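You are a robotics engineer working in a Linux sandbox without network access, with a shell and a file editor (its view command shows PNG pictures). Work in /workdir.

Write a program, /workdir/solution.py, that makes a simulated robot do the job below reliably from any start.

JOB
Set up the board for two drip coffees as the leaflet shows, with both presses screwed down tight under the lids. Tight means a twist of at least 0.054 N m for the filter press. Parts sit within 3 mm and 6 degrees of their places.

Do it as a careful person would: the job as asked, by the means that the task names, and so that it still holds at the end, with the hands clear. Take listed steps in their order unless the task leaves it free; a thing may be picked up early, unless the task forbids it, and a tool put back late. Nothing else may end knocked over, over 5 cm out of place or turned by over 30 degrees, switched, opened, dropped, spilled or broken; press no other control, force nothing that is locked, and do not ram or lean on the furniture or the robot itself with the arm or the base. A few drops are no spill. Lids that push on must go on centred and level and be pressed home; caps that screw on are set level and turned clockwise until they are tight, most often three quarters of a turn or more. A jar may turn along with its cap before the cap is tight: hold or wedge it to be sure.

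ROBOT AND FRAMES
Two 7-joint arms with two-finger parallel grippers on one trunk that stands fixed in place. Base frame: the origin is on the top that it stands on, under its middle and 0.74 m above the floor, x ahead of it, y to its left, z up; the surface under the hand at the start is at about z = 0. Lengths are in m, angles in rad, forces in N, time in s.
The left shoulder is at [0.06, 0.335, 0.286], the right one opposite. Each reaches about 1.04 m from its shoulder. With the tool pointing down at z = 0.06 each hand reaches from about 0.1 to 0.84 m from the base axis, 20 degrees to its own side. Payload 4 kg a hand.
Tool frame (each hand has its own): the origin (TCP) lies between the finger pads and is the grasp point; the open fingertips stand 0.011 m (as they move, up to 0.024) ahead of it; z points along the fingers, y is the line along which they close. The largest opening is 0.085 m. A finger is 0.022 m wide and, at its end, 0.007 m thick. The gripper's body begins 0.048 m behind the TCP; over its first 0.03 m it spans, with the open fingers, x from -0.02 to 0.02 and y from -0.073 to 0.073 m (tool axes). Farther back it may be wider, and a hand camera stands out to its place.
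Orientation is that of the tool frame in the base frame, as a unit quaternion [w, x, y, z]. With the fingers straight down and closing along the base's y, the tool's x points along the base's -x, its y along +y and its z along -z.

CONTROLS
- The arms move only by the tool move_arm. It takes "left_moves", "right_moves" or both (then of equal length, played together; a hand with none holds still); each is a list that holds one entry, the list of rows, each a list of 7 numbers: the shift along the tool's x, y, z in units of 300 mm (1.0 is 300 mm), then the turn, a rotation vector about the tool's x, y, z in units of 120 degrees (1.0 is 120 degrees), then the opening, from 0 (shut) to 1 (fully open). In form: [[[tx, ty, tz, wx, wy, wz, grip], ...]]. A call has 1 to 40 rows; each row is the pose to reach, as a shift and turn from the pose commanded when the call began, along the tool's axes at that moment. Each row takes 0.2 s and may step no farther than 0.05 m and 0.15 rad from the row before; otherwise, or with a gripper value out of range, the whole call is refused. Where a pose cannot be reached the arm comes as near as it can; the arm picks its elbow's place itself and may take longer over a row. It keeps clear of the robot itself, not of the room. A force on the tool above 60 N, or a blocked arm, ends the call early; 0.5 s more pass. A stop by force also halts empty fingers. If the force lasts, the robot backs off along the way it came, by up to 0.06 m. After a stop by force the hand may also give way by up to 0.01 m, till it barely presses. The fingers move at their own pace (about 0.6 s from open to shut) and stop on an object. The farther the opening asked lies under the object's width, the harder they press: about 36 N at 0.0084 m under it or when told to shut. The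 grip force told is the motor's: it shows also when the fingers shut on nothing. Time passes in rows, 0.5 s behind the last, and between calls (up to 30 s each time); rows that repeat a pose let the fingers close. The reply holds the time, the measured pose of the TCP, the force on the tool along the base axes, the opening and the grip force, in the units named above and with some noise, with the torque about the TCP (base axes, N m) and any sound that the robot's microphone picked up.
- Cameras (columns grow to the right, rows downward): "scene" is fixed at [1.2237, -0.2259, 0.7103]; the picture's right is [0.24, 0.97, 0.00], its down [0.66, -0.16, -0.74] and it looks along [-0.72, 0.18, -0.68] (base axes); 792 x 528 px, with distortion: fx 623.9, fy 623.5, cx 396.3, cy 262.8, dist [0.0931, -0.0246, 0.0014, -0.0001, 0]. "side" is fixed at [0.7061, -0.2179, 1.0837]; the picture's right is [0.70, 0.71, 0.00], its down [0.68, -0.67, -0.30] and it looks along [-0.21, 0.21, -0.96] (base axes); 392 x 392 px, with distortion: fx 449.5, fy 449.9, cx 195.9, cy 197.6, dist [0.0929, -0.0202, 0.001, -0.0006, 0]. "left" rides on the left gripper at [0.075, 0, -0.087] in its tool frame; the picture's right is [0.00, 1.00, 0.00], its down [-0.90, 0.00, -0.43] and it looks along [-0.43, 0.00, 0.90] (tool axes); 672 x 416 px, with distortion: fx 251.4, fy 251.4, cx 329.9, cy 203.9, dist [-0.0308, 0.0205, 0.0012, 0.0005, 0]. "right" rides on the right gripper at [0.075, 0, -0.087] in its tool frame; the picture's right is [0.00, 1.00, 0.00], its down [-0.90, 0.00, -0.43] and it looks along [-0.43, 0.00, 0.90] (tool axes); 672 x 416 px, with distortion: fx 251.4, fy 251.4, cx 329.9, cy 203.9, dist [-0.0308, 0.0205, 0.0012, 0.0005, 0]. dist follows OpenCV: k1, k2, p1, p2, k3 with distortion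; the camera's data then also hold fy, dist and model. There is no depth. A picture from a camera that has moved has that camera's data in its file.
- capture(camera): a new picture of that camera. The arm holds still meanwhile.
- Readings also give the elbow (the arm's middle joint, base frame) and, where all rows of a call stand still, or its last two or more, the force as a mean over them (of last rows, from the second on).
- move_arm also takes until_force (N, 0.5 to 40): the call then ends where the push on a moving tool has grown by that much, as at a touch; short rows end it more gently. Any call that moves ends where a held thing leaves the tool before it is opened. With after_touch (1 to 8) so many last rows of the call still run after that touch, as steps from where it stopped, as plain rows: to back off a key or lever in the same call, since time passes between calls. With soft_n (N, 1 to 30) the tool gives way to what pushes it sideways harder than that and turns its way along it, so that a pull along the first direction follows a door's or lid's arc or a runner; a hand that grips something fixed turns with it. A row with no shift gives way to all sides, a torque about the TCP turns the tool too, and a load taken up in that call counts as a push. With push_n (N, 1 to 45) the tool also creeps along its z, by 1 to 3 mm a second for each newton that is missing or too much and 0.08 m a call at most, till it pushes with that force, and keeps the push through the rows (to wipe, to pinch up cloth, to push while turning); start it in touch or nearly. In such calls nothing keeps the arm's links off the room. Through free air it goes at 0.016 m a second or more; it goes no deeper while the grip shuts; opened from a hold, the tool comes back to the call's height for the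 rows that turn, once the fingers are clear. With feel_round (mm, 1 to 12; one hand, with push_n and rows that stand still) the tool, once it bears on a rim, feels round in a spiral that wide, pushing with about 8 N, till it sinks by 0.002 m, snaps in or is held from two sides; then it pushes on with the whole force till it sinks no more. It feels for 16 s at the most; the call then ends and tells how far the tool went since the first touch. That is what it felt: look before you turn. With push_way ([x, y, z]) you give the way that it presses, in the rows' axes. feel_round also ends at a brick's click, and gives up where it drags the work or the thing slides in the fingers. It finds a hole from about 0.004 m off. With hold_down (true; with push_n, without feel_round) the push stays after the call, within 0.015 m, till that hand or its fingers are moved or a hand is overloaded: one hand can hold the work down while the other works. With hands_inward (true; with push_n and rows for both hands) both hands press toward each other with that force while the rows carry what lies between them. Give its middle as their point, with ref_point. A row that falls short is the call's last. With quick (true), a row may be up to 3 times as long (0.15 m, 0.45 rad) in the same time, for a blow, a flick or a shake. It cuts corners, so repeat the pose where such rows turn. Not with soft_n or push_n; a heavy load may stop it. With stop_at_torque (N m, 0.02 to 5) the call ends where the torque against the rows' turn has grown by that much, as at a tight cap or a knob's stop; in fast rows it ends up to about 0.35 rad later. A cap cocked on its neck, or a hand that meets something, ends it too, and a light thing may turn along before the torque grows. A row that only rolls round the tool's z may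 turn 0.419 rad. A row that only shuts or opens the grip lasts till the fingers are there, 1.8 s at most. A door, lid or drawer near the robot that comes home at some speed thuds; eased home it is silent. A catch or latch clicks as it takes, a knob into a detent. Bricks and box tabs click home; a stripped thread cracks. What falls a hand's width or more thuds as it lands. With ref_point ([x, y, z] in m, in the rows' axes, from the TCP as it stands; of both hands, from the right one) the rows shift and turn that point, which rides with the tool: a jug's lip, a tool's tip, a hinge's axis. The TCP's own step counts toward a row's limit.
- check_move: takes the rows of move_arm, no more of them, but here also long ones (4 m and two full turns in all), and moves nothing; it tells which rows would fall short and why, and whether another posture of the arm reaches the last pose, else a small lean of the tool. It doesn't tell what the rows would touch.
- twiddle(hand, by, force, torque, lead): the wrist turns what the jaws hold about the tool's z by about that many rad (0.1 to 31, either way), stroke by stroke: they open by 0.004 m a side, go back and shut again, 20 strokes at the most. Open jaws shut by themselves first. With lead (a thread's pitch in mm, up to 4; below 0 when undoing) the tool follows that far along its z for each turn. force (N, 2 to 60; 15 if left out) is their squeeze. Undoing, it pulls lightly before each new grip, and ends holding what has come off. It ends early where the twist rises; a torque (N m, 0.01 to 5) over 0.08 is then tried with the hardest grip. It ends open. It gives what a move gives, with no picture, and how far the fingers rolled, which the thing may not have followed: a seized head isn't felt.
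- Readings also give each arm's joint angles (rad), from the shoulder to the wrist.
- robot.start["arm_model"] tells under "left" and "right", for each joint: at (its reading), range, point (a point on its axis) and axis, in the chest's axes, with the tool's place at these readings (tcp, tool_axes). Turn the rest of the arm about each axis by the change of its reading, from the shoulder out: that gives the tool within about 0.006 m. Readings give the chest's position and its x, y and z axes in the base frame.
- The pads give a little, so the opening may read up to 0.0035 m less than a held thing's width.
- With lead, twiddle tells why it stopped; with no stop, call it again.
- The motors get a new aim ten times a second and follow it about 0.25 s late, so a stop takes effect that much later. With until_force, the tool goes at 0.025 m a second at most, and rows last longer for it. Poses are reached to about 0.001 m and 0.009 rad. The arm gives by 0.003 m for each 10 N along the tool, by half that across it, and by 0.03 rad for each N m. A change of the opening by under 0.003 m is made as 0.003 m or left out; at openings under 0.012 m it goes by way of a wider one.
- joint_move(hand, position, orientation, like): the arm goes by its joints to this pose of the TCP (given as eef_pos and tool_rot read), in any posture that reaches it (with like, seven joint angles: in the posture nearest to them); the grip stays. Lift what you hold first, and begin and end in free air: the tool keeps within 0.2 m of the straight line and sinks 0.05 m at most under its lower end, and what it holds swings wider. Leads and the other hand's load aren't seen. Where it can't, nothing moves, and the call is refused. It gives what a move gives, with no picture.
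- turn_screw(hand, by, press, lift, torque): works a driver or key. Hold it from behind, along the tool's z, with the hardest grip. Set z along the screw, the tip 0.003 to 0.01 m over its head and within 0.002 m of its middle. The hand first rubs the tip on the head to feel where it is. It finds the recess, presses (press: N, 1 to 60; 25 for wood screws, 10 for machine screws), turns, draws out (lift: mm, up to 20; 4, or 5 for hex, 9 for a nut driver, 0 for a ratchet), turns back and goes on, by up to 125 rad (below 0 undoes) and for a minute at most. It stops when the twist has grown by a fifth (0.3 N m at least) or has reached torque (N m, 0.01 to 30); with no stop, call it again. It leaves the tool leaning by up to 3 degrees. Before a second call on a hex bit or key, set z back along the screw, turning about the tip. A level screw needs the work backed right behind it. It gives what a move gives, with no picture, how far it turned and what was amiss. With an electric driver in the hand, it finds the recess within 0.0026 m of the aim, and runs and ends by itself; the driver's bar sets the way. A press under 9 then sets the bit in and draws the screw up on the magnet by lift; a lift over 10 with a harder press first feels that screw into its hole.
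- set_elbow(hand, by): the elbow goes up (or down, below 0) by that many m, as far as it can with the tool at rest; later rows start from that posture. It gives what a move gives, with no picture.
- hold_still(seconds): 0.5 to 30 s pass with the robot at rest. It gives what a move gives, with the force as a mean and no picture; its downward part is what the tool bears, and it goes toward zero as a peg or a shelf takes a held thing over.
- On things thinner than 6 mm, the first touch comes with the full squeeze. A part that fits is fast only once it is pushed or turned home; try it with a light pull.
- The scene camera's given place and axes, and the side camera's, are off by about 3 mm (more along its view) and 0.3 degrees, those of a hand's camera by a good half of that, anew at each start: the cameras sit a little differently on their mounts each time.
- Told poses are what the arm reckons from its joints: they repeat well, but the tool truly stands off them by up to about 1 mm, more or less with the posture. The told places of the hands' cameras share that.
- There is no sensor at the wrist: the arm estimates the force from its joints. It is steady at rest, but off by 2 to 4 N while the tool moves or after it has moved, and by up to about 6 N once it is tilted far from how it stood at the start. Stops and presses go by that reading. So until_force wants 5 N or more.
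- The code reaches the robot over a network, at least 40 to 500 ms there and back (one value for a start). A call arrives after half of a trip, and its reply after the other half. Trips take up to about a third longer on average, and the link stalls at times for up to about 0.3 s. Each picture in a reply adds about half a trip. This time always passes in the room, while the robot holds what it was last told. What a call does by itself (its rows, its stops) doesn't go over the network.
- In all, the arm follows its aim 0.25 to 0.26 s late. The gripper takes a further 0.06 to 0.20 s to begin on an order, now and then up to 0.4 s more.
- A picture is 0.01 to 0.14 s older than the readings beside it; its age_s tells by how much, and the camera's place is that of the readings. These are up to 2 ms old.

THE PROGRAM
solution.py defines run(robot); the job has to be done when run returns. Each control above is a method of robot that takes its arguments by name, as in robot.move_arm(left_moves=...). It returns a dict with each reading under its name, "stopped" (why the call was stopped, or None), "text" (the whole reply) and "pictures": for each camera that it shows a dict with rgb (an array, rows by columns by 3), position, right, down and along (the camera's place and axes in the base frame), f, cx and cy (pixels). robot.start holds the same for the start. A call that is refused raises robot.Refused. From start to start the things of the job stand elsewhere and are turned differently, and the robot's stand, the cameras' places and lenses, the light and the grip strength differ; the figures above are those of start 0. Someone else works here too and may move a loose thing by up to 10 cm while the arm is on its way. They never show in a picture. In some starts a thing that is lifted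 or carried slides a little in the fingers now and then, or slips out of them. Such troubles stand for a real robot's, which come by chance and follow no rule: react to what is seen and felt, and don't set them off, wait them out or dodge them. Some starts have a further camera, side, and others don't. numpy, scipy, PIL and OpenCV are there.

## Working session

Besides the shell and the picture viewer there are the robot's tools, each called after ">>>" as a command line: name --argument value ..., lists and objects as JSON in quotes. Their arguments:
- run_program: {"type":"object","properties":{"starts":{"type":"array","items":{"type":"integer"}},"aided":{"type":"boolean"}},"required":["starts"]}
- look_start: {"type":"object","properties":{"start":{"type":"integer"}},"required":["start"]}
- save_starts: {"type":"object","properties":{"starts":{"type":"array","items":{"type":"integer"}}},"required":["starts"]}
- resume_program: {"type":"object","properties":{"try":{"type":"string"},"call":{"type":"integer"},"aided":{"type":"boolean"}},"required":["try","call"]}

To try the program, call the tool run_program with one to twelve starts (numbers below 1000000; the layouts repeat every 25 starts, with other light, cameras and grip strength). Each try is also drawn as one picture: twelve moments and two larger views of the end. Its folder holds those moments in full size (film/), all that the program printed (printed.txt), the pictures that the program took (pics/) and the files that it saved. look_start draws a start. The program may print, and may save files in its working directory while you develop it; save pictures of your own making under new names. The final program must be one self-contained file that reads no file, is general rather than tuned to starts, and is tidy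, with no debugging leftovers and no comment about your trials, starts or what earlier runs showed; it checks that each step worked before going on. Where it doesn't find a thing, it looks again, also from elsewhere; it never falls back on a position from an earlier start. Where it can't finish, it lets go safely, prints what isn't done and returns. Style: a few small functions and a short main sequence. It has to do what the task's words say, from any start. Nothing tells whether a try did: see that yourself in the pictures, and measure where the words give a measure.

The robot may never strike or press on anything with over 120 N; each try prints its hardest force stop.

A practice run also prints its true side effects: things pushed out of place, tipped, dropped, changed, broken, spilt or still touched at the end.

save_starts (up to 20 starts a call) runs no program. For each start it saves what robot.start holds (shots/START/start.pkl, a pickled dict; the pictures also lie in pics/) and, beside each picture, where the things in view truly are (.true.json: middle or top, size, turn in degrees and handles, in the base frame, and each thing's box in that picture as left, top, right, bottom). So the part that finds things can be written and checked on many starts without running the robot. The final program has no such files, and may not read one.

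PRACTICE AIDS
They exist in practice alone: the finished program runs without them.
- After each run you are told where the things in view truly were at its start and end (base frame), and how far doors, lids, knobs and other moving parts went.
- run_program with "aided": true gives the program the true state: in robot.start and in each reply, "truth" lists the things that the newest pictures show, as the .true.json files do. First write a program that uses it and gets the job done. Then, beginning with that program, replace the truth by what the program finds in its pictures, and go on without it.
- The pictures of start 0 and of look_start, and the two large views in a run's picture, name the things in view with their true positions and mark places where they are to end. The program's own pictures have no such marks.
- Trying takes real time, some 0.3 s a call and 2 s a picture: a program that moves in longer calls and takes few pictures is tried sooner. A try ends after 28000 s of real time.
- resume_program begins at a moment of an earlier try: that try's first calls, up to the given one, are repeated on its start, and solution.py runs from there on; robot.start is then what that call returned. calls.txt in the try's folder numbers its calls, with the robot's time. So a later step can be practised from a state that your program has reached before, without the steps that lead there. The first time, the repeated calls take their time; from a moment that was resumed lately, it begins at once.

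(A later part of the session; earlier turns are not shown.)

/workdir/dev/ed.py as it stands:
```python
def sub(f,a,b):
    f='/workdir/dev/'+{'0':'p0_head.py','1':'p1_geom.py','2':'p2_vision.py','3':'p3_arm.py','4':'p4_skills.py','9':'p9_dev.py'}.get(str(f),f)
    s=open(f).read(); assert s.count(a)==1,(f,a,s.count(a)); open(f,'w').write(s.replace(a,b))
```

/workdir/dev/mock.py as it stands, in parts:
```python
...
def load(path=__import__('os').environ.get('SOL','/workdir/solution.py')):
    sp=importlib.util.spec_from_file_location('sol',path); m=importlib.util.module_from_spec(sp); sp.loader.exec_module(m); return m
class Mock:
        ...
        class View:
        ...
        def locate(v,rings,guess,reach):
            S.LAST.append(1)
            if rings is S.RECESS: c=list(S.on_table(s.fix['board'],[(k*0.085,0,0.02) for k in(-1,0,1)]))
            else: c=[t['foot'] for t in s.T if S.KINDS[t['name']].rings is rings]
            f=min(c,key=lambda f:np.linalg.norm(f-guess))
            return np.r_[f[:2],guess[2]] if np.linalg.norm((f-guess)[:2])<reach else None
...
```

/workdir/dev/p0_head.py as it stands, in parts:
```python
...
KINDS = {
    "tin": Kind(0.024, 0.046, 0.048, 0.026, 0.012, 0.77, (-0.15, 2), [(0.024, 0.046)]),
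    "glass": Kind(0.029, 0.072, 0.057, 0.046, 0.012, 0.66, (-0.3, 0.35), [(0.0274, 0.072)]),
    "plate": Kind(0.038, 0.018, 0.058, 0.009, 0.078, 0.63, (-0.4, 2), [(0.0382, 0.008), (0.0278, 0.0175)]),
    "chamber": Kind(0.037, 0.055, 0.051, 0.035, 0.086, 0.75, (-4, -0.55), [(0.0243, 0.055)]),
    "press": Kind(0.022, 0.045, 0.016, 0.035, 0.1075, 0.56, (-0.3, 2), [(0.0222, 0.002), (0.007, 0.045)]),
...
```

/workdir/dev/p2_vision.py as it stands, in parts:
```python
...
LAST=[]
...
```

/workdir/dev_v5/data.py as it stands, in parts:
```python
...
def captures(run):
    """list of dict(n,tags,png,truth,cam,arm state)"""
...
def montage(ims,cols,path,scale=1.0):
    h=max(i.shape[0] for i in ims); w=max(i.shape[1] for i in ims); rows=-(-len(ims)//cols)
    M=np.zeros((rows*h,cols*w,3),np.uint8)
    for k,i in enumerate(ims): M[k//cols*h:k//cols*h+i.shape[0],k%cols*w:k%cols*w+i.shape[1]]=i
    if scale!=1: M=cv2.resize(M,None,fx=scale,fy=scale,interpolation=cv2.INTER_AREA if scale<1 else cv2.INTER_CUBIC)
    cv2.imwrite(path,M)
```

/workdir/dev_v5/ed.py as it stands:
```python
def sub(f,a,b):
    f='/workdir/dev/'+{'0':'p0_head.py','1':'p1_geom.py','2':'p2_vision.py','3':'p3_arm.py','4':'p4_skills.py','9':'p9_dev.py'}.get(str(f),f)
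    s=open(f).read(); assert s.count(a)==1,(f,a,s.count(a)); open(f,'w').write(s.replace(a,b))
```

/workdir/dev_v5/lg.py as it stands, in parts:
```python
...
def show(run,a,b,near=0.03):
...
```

>>> resume_program --try "034_start74" --call 651 --aided true

```text
start 74: the program ran to its end; ended at 1825 s after 622 calls; force stops 0; side effects: none; picture: runs/037_start74/film.png
truly, at the start (base frame, m): coffee serving board middle [0.491, -0.186, 0.01], turned 162.0 degrees; coffee glass middle [0.471, 0.035, 0.036], turned 171.0 degrees; drip plate middle [0.262, -0.111, 0.009], turned 169.0 degrees; filter chamber middle [0.325, 0.058, 0.028], turned 65.0 degrees; filter lid middle [0.082, 0.101, 0.017], turned -83.0 degrees; coffee glass middle [0.885, 0.124, 0.036], turned 59.0 degrees; drip plate middle [0.745, -0.028, 0.009], turned 20.0 degrees; filter chamber middle [0.566, 0.005, 0.028], turned -70.0 degrees; filter lid middle [0.705, -0.129, 0.017], turned -171.0 degrees; condensed milk tin middle [0.355, -0.037, 0.023], turned 160.0 degrees; filter press middle [0.118, -0.033, 0.023], turned 142.0 degrees; filter press middle [0.565, 0.132, 0.023], turned 26.0 degrees; drip coffee leaflet middle [0.451, 0.306, 0.133], turned -1.0 degrees
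truly, at the end (base frame, m): coffee serving board middle [0.491, -0.186, 0.01], turned 162.0 degrees; coffee glass middle [0.572, -0.211, 0.048], turned 152.0 degrees; drip plate middle [0.571, -0.211, 0.087], turned 131.0 degrees; filter chamber middle [0.409, -0.16, 0.114], turned -15.0 degrees; filter lid middle [0.082, 0.101, 0.017], turned -83.0 degrees; coffee glass middle [0.409, -0.16, 0.048], turned 17.0 degrees; drip plate middle [0.409, -0.16, 0.087], turned 17.0 degrees; filter chamber middle [0.572, -0.211, 0.114], turned 162.0 degrees; filter lid middle [0.705, -0.129, 0.017], turned -171.0 degrees; condensed milk tin middle [0.491, -0.186, 0.035], turned 166.0 degrees; filter press middle [0.355, -0.186, 0.043], turned 35.0 degrees; filter press middle [0.572, -0.211, 0.127], turned -4.0 degrees
stood right [ 0.0017 -0.0004  0.0016 -0.003  -0.0001  0.0062] [('press', 1), ('lid', -1), ('lid', 1)]
Stopped there is no press within reach
sim 1825.0 real 903 cpu 86 621
```

```bash
cd /workdir; echo == 36; cut -c1-170 runs/036_start47/full.txt | head -30; echo == 37; cut -c1-170 runs/037_start74/full.txt | head -60
```

```text
== 36
stood right [-0.0003 -0.0001  0.0017 -0.005   0.0007  0.0044] [('lid', -1), ('lid', 1)]
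survey 8 li0.6
survey 16 li1.0
survey 24 li1.4
fallen lid [0.26  0.045 0.   ] [0.261 0.04  1.811] 0.78 [0.85 0.75]
lowered lid None [-0.7 -0.1 -0.2] True
stood lid True left [ 0.38  0.01  0.12 -1.29  0.87]
seat [ 0.2 -0.2  0. ]
lowered lid -1 [ 0.5  0.1 -0.5] True
sim 1665.9 real 285 cpu 36 182
== 37
stood right [ 0.0017 -0.0004  0.0016 -0.003  -0.0001  0.0062] [('press', 1), ('lid', -1), ('lid', 1)]
survey 8 li0.9 li0.6
survey 16 li1.7 li1.1
survey 24 li2.4 li1.7
fallen press [ 0.341 -0.203  0.   ] [ 0.345 -0.22   5.353] 0.25 [0.06 0.52 0.07 0.56 0.45]
fallen press [ 0.388 -0.221  0.   ] [ 0.363 -0.201  2.742] 0.32 [0.12 0.19 0.84 0.09 0.86]
fallen press [0.683 0.246 0.   ] [0.657 0.198 4.779] 0.35 [0.11 0.64 0.29 0.84 0.38]
fallen press [0.264 0.201 0.   ] [0.246 0.205 4.891] 0.48 [0.23 0.44 0.94 0.53 0.77]
fallen press [ 0.615 -0.16   0.   ] [ 0.637 -0.18   5.87 ] 0.34 [0.09 0.32 0.82 0.11 0.89]
fallen press [0.328 0.198 0.   ] [0.289 0.224 2.963] 0.4 [-0.06  0.42  0.95  0.87  0.85]
fallen press [ 0.972 -0.249  0.   ] [ 1.007 -0.241  0.806] 0.11 [0.   0.02 0.06 0.69 0.04]
fallen press [ 0.644 -0.233  0.   ] [ 0.606 -0.279  4.275] 0.4 [0.33 0.24 0.82 0.2  0.86]
fallen press [1.075 0.083 0.   ] [1.095 0.117 1.05 ] 0.11 [-0.01  0.08  0.09 -0.    0.66]
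REFUSED it found no way there; nothing moved
fallen press [ 0.622 -0.187  0.02 ] [ 0.644 -0.181  5.843] 0.32 [0.05 0.22 0.83 0.19 0.91]
fallen press [ 0.598 -0.263  0.02 ] [ 0.561 -0.251  3.856] 0.35 [0.09 0.5  0.33 0.78 0.62]
fallen press [ 0.546 -0.162  0.02 ] [ 0.548 -0.178  2.905] 0.33 [0.08 0.63 0.29 0.64 0.53]
fallen press [ 0.521 -0.238  0.02 ] [ 0.53  -0.217  2.551] 0.44 [0.07 0.32 0.85 0.89 0.86]
fallen press [ 0.461 -0.134  0.02 ] [ 0.463 -0.162  3.105] 0.35 [0.12 0.41 0.75 0.19 0.78]
fallen press [ 0.436 -0.21   0.02 ] [ 0.391 -0.2    3.804] 0.36 [0.15 0.38 0.24 0.91 0.54]
fallen press [ 0.384 -0.109  0.02 ] [ 0.378 -0.091  1.056] 0.42 [0.21 0.26 0.84 0.34 0.9 ]
missed press [ 0.353 -0.186  0.02 ] False
missed press [ 0.353 -0.186  0.02 ] False
missed press [ 0.353 -0.186  0.02 ] False
missed press [ 0.353 -0.187  0.02 ] False
missed press [ 0.355 -0.186  0.02 ] False
missed press [ 0.355 -0.186  0.02 ] False
missed press [ 0.355 -0.186  0.02 ] False
missed press [ 0.355 -0.186  0.02 ] False
Stopped there is no press within reach
sim 1825.0 real 903 cpu 86 621
```

```bash
cd /workdir; python3 - <<'E'
import pickle
L=pickle.load(open('runs/037_start74/log.pkl','rb'))
print([e['n'] for e in L if any(t.startswith('pick:') for t in e['tags'])][:30])
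E
cd dev; python3 - <<'E'
from t_g1 import *
import lg
C=[c for c in captures('037_start74') if 'pick' in c['tags']]
lg.show('037_start74',C[0]['n']-4,C[0]['n']+8)
ims=[]
for c in C[:6]:
    v=S.View(load(c['png']),np.array([1.7,-0.4,1.6,-3,-0.1,6.2])/1000 if c['cam']=='right' else np.zeros(6)); f=np.array([0.355,-0.186,0.02])
    S.locate(v,S.KINDS['press'].rings,f,0.004); print(c['n'],c['cam'],c['tags'][:2],S.LAST[-1])
    ims.append(v.picture['rgb'][...,::-1])
montage(ims[:4],2,'/workdir/v/m.png')
E
```

```text
[374, 375, 376, 378, 379, 403, 404, 405, 407, 408, 432, 433, 434, 436, 437, 461, 462, 463, 465, 466, 490, 491, 492, 494, 495, 496, 497, 498, 499, 500]
375     joint_move swing follow travel approach pick  press:[0.355, -0.186, 0.043],35.0,0
376 1479.4 follow travel approach pick r [ 0.3371 -0.1935  0.169 ] h26.1 t10.0 r0.1 F [-0.5, -0.1, 0.0] w 0.0385 0.0 q -0.01  
378 1480.3 grip approach pick fetch _run r [ 0.3372 -0.1935  0.1691] h26.1 t10.0 r0.1 F [-0.5, -0.1, -0.1] w 0.0385 0.0 q -0.01  
379     capture look approach pick fetch _run press:[0.355, -0.186, 0.043],35.0,0
380 1481.3 follow travel rest travel r [ 0.3374 -0.1937  0.1799] h26.1 t10.0 r0.1 F [-1.4, -0.6, 0.1] w 0.0385 0.1 q -0.012  
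381     joint_move swing follow travel rest travel ov press:[0.355, -0.186, 0.043],35.0,0
382     joint_move swing follow travel rest travel ov press:[0.355, -0.186, 0.043],35.0,0
384     joint_move swing follow travel overlook overl press:[0.355, -0.186, 0.043],35.0,0
385     joint_move swing follow travel overlook overl press:[0.355, -0.186, 0.043],35.0,0
386 1493.0 follow travel overlook overlooks l [ 0.3561 -0.1777  0.1713] h-112.2 t17.1 r-0.1 F [-1.0, -2.5, 1.2] w 0.0853 0.0 q -0.042  
379 right ['look', 'approach'] 0.4946879354874715
408 right ['look', 'approach'] 0.4978307889956939
437 right ['look', 'approach'] 0.4909468694622884
466 right ['look', 'approach'] 0.49165646598732793
495 right ['look', 'approach'] 0.5221583640586478
498 right ['look', 'pick'] 0.00884355908597624
```

View /workdir/v/m.png

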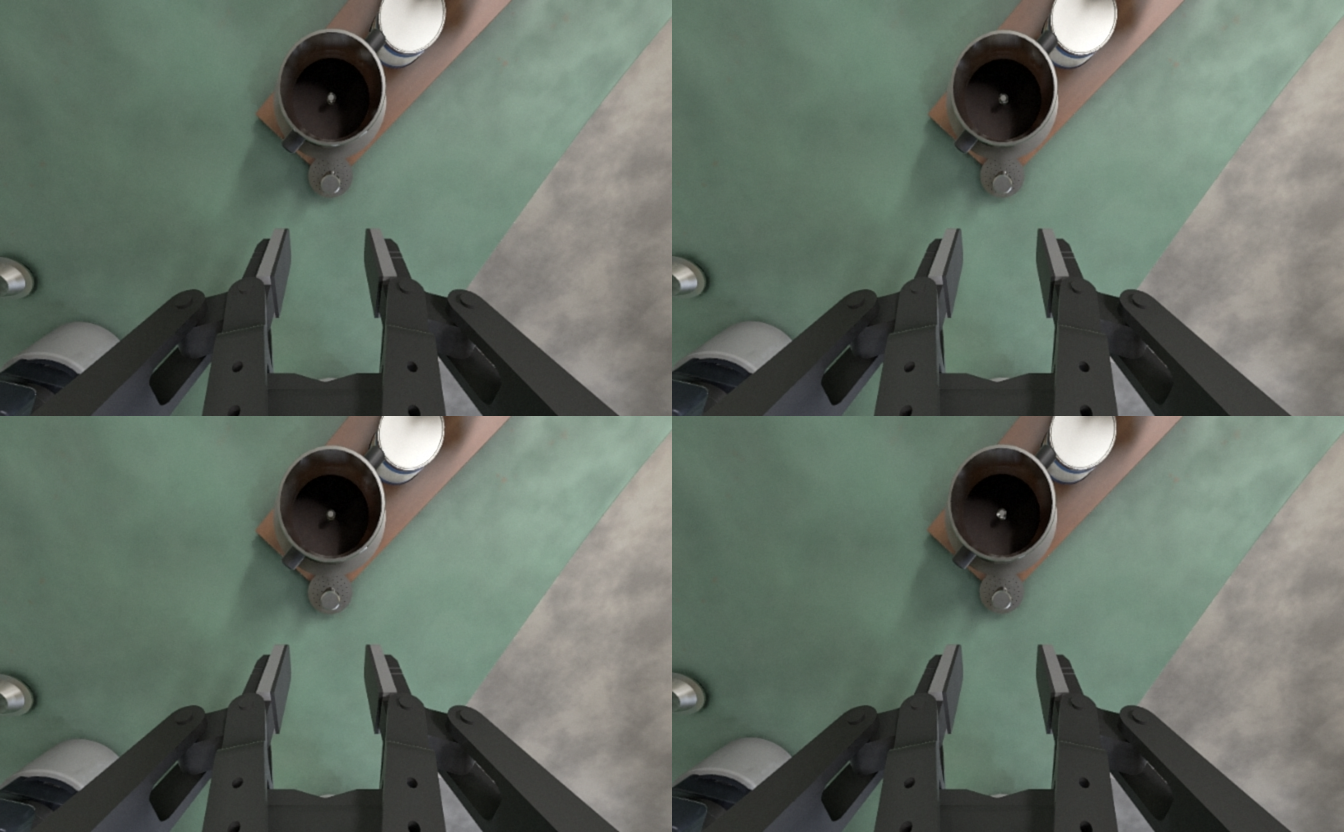

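```bash
cd /workdir/dev; python3 - <<'E'
from ed import sub
sub(1,'''    """Balls (x, y, z, radius) in the tool frame that cover fingers, links, body and camera."""
''','''    """Balls (x, y, z, radius) in the tool frame: fingers, links, the camera's view, body, camera."""
''')
sub(1,"    balls += [(0, 0, -0.075, 0.03), (0.07","    balls += [(0.04, 0, -0.04, 0.012), (0, 0, -0.075, 0.03), (0.07")
E
cd ..; sh mk.sh; python3 dev/mock.py $(seq 0 24) 2>&1 | cut -c1-130; cat dev/x_resume.py >> solution.py; python3 dev/lg.py 029_start47 1051 1062 | cut -c1-150
```

```text
0 sim 1110 calls 965 8s gl:l10 pl:l-0 pl:l-0 pr:r30 li:r10 {'rroll3.8'} slips 0 done 11 [1440, 1440]
1 sim 1075 calls 941 8s gl:r10 ch:r30 pr:l-0 li:l20 {'rroll3.8'} slips 0 done 11 [1440, 1440]
2 sim 1037 calls 910 7s pl:l20 ch:r38 li:r10 {'lroll3.8'} slips 0 done 11 [1440, 1440]
3 sim 1088 calls 953 8s gl:l51 ch:r-0 pr:r-0 li:r10 {'lroll3.8'} slips 0 done 11 [1440, 1440]
4 sim 1092 calls 951 7s gl:r45 pl:r10 li:l-0 li:l20 {'rroll3.8'} slips 0 done 11 [1440, 1440]
5 sim 1093 calls 949 7s gl:l10 ch:r45 pr:l0 li:l30 {'rroll3.8'} slips 0 done 11 [1440, 1440]
6 sim 1138 calls 985 9s gl:l0 pl:r10 ch:r10 pr:l30 li:l0 li:r30 {'rroll3.8'} slips 0 done 11 [1440, 1440]
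7 sim 1116 calls 970 8s ti:r10 ch:r0 pr:r0 li:l10 li:l-30 {'lroll3.8'} slips 0 done 11 [1440, 1440]
8 sim 1166 calls 1008 8s gl:r51 pl:r0 pl:l30 ch:r10 li:r-0 li:l20 {'lroll3.8'} slips 0 done 11 [1440, 1440]
9 sim 1142 calls 983 11s gl:l0 gl:r10 ch:r20 pr:l-0 li:l-0 {'rroll3.8'} slips 0 done 11 [1440, 1440]
10 sim 1062 calls 925 7s pl:l-0 ch:l10 li:l30 {'rroll3.8'} slips 0 done 11 [1440, 1440]
11 sim 1080 calls 943 8s ti:l0 pl:l0 pr:l10 li:r20 {'rroll3.8'} slips 0 done 11 [1440, 1440]
12 sim 1071 calls 938 8s pl:r-0 pl:l10 pr:l10 li:r-0 {'lroll3.8'} slips 0 done 11 [1440, 1440]
13 sim 1073 calls 941 7s gl:r38 pl:l10 pr:r-0 li:l30 {'lroll3.8'} slips 0 done 11 [1440, 1440]
14 sim 1069 calls 935 8s ch:r20 pr:l20 li:l0 li:r30 {'rroll3.8'} slips 0 done 11 [1440, 1440]
15 sim 1207 calls 1037 11s ti:l-0 gl:l-0 pl:l0 ch:l-0 pr:l-0 li:l-0 li:r-10 {'rroll2.5', 'rroll3.8'} slips 0 done 11 [1440, 1440]
16 sim 1072 calls 936 7s ti:l0 pl:l0 ch:r45 pr:r20 {'rroll3.8'} slips 0 done 11 [1440, 1440]
17 sim 1051 calls 917 7s gl:r-0 pl:l-10 li:l-30 {'lroll3.8'} slips 0 done 11 [1440, 1440]
18 sim 1249 calls 1034 11s gl:l-0 gl:l-10 pl:l0 pr:l0 li:l-0 {'rroll3.8'} slips 0 done 11 [1440, 1440]
19 sim 1068 calls 939 7s ti:l10 pl:r-0 ch:l51 li:r20 {'lroll3.8'} slips 0 done 11 [1440, 1440]
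20 sim 1108 calls 970 8s pl:r-0 pl:l38 ch:r30 pr:r-0 li:l10 {'lroll3.8'} slips 0 done 11 [1440, 1440]
21 sim 1219 calls 1040 9s gl:l-0 pl:r-10 pl:r10 li:l-0 li:l-0 {'rroll2.0', 'rroll3.8'} slips 0 done 11 [1440, 1440]
22 sim 1105 calls 963 8s gl:r10 pl:l0 ch:l0 pr:r30 li:r38 {'rroll3.8'} slips 0 done 11 [1440, 1440]
23 sim 1071 calls 936 7s gl:r10 ch:r30 pr:r38 li:l38 {'rroll3.8'} slips 0 done 11 [1440, 1440]
24 sim 1018 calls 896 6s gl:l30 pl:r10 {'rroll3.8'} slips 0 done 11 [1440, 1440]
1051     joint_move swing follow travel look_down seat 
1052 1391.1 grip free_hands persist <module> r [ 0.4961 -0.1441  0.2753] h23.2 t-0.0 r-0.4 F [0.9, 3.7, -1.2] w 0.0147 0.0 q 0.005  
1053 1391.9 free_hands persist <module> r [ 0.4961 -0.144   0.2753] h23.2 t-0.0 r-0.4 F [0.9, 3.7, -1.2] w 0.0147 0.2 q 0.005  
1054     joint_move swing follow travel overlook surve 
1055     joint_move swing follow travel overlook surve 
1057 1397.5 grip overlook survey persist r [0.1145 0.0321 0.3276] h81.2 t25.9 r0.1 F [3.1, 0.8, 0.7] w 0.0847 0.2 q -0.019  
1058     capture look overlook survey persist 
1059     joint_move swing follow travel overlook surve 
1061     capture look overlook survey persist 
1062     joint_move swing follow travel overlook surve 
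```

>>> resume_program --try "034_start74" --call 651 --aided true

```text
start 74: the program ran to its end; ended at 1530 s after 417 calls; force stops 0; side effects: none; picture: runs/038_start74/film.png
truly, at the start (base frame, m): coffee serving board middle [0.491, -0.186, 0.01], turned 162.0 degrees; coffee glass middle [0.471, 0.035, 0.036], turned 171.0 degrees; drip plate middle [0.262, -0.111, 0.009], turned 169.0 degrees; filter chamber middle [0.325, 0.058, 0.028], turned 65.0 degrees; filter lid middle [0.082, 0.101, 0.017], turned -83.0 degrees; coffee glass middle [0.885, 0.124, 0.036], turned 59.0 degrees; drip plate middle [0.745, -0.028, 0.009], turned 20.0 degrees; filter chamber middle [0.566, 0.005, 0.028], turned -70.0 degrees; filter lid middle [0.705, -0.129, 0.017], turned -171.0 degrees; condensed milk tin middle [0.355, -0.037, 0.023], turned 160.0 degrees; filter press middle [0.118, -0.033, 0.023], turned 142.0 degrees; filter press middle [0.565, 0.132, 0.023], turned 26.0 degrees; drip coffee leaflet middle [0.451, 0.306, 0.133], turned -1.0 degrees
truly, at the end (base frame, m): coffee serving board middle [0.491, -0.186, 0.01], turned 162.0 degrees; coffee glass middle [0.572, -0.211, 0.048], turned 152.0 degrees; drip plate middle [0.571, -0.211, 0.087], turned 131.0 degrees; filter chamber middle [0.411, -0.158, 0.114], turned -15.0 degrees; filter lid middle [0.082, 0.101, 0.017], turned -83.0 degrees; coffee glass middle [0.409, -0.16, 0.048], turned 18.0 degrees; drip plate middle [0.41, -0.159, 0.087], turned 17.0 degrees; filter chamber middle [0.572, -0.211, 0.114], turned 162.0 degrees; filter lid middle [0.705, -0.129, 0.017], turned -171.0 degrees; condensed milk tin middle [0.491, -0.186, 0.035], turned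 166.0 degrees; filter press middle [0.411, -0.158, 0.13], turned 82.0 degrees; filter press middle [0.572, -0.211, 0.127], turned -4.0 degrees
stood right [ 0.0017 -0.0004  0.0016 -0.003  -0.0001  0.0062] [('press', 1), ('lid', -1), ('lid', 1)]
sim 1529.7 real 635 cpu 64 417
```

>>> resume_program --try "029_start47" --call 1058 --aided true

```text
start 47: the program ran to its end; ended at 1922 s after 369 calls; force stops 0; side effects: ph lid0 on the floor; picture: runs/039_start47/film.png
truly, at the start (base frame, m): coffee serving board middle [0.488, -0.175, 0.01], turned -140.0 degrees; coffee glass middle [0.404, 0.063, 0.036], turned 119.0 degrees; drip plate middle [0.17, -0.139, 0.009], turned -152.0 degrees; filter chamber middle [0.294, 0.104, 0.028], turned -93.0 degrees; filter lid middle [0.3, -0.003, 0.017], turned -117.0 degrees; coffee glass middle [0.708, -0.026, 0.036], turned 114.0 degrees; drip plate middle [0.728, -0.208, 0.009], turned 101.0 degrees; filter chamber middle [0.628, 0.107, 0.028], turned 148.0 degrees; filter lid middle [0.945, -0.202, 0.017], turned 165.0 degrees; condensed milk tin middle [0.531, 0.033, 0.023], turned 55.0 degrees; filter press middle [0.523, 0.112, 0.023], turned -148.0 degrees; filter press middle [0.859, 0.0, 0.023], turned 103.0 degrees; drip coffee leaflet middle [0.604, 0.296, 0.133], turned -8.0 degrees
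truly, at the end (base frame, m): coffee serving board middle [0.488, -0.175, 0.01], turned -140.0 degrees; coffee glass middle [0.553, -0.12, 0.048], turned 92.0 degrees; drip plate middle [0.422, -0.231, 0.087], turned -175.0 degrees; filter chamber middle [0.554, -0.119, 0.114], turned -138.0 degrees; filter lid middle [0.049, -0.178, -0.723], turned -9.0 degrees; coffee glass middle [0.424, -0.231, 0.048], turned 95.0 degrees; drip plate middle [0.554, -0.12, 0.087], turned 104.0 degrees; filter chamber middle [0.423, -0.23, 0.114], turned 41.0 degrees; filter lid middle [0.63, 0.136, 0.017], turned -167.0 degrees; condensed milk tin middle [0.489, -0.175, 0.035], turned 16.0 degrees; filter press middle [0.423, -0.23, 0.127], turned 49.0 degrees; filter press middle [0.554, -0.119, 0.127], turned 103.0 degrees; drip coffee leaflet middle [0.604, 0.296, 0.133], turned -8.0 degrees
stood right [-0.0003 -0.0001  0.0017 -0.005   0.0007  0.0044] [('lid', -1), ('lid', 1)]
369 1922.1 ['follow:714', 'travel:744', 'set_aside:1007'] ['heard: thud', 'stopped (right hand): the held thing left the tool']
Stopped the right arm was stopped on its way
sim 1922.1 real 519 cpu 59 369
```

```bash
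cd /workdir; cut -c1-170 runs/039_start47/full.txt | head -40; python3 - <<'E'
import pickle
L=pickle.load(open('runs/039_start47/log.pkl','rb')); last=None
for e in L:
    for t in e['reply'].get('truth',[]):
        if 'lid' in t['name'] and t['centre'][0]<0.5 and t['centre']!=last: last=t['centre']; print(e['n'],[x.split(':')[0] for x in e['tags'][:4]],t['centre'],t['yaw'],t['tilt'])
E
```

```text
stood right [-0.0003 -0.0001  0.0017 -0.005   0.0007  0.0044] [('lid', -1), ('lid', 1)]
survey 8 li0.7
survey 16 li1.1
survey 24 li1.5
fallen lid [ 0.969 -0.252  0.   ] [ 0.947 -0.215  2.261] 0.29 [0.39 0.23]
fallen lid [ 0.592 -0.173  0.   ] [ 0.583 -0.181  2.329] 0.27 [0.27 0.27]
fallen lid [ 0.602 -0.053  0.   ] [ 0.595 -0.074  3.846] 0.34 [0.33 0.36]
fallen lid [0.429 0.206 0.   ] [0.458 0.233 1.622] 0.36 [0.37 0.35]
fallen lid [-0.092 -0.155  0.   ] [-0.09  -0.171  3.933] 0.06 [0.07 0.05]
fallen lid [ 0.975 -0.156  0.   ] [ 0.94  -0.191  3.761] 0.33 [0.33 0.34]
fallen lid [ 0.068 -0.057  0.   ] [ 0.036 -0.035  2.389] 0.25 [0.29 0.23]
fallen lid [0.131 0.273 0.   ] [0.107 0.286 2.501] 0.17 [0.18 0.16]
fallen lid [ 0.558 -0.064  0.02 ] [ 0.555 -0.072  0.632] 0.32 [0.33 0.32]
fallen lid [ 0.609 -0.125  0.02 ] [ 0.598 -0.13   5.615] 0.26 [0.26 0.27]
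fallen lid [ 0.497 -0.115  0.02 ] [ 0.509 -0.112  2.398] 0.36 [0.36 0.35]
fallen lid [ 0.548 -0.177  0.02 ] [ 0.555 -0.162  5.248] 0.3 [0.33 0.29]
fallen lid [ 0.428 -0.173  0.02 ] [ 0.453 -0.164  2.041] 0.33 [0.32 0.34]
fallen lid [ 0.479 -0.235  0.02 ] [ 0.441 -0.243  3.016] 0.33 [0.35 0.32]
fallen lid [ 0.367 -0.225  0.02 ] [ 0.383 -0.229  3.231] 0.34 [0.41 0.31]
fallen lid [ 0.418 -0.286  0.02 ] [ 0.414 -0.274  4.122] 0.32 [0.37 0.29]
369 1922.1 ['follow:714', 'travel:744', 'set_aside:1007'] ['heard: thud', 'stopped (right hand): the held thing left the tool; the commanded pose is now the measured one'
Stopped the right arm was stopped on its way
sim 1922.1 real 519 cpu 59 369
1 ['_run', 'run', '<module>', '_run_code'] [0.049, -0.178, -0.723] -9.0 0
```

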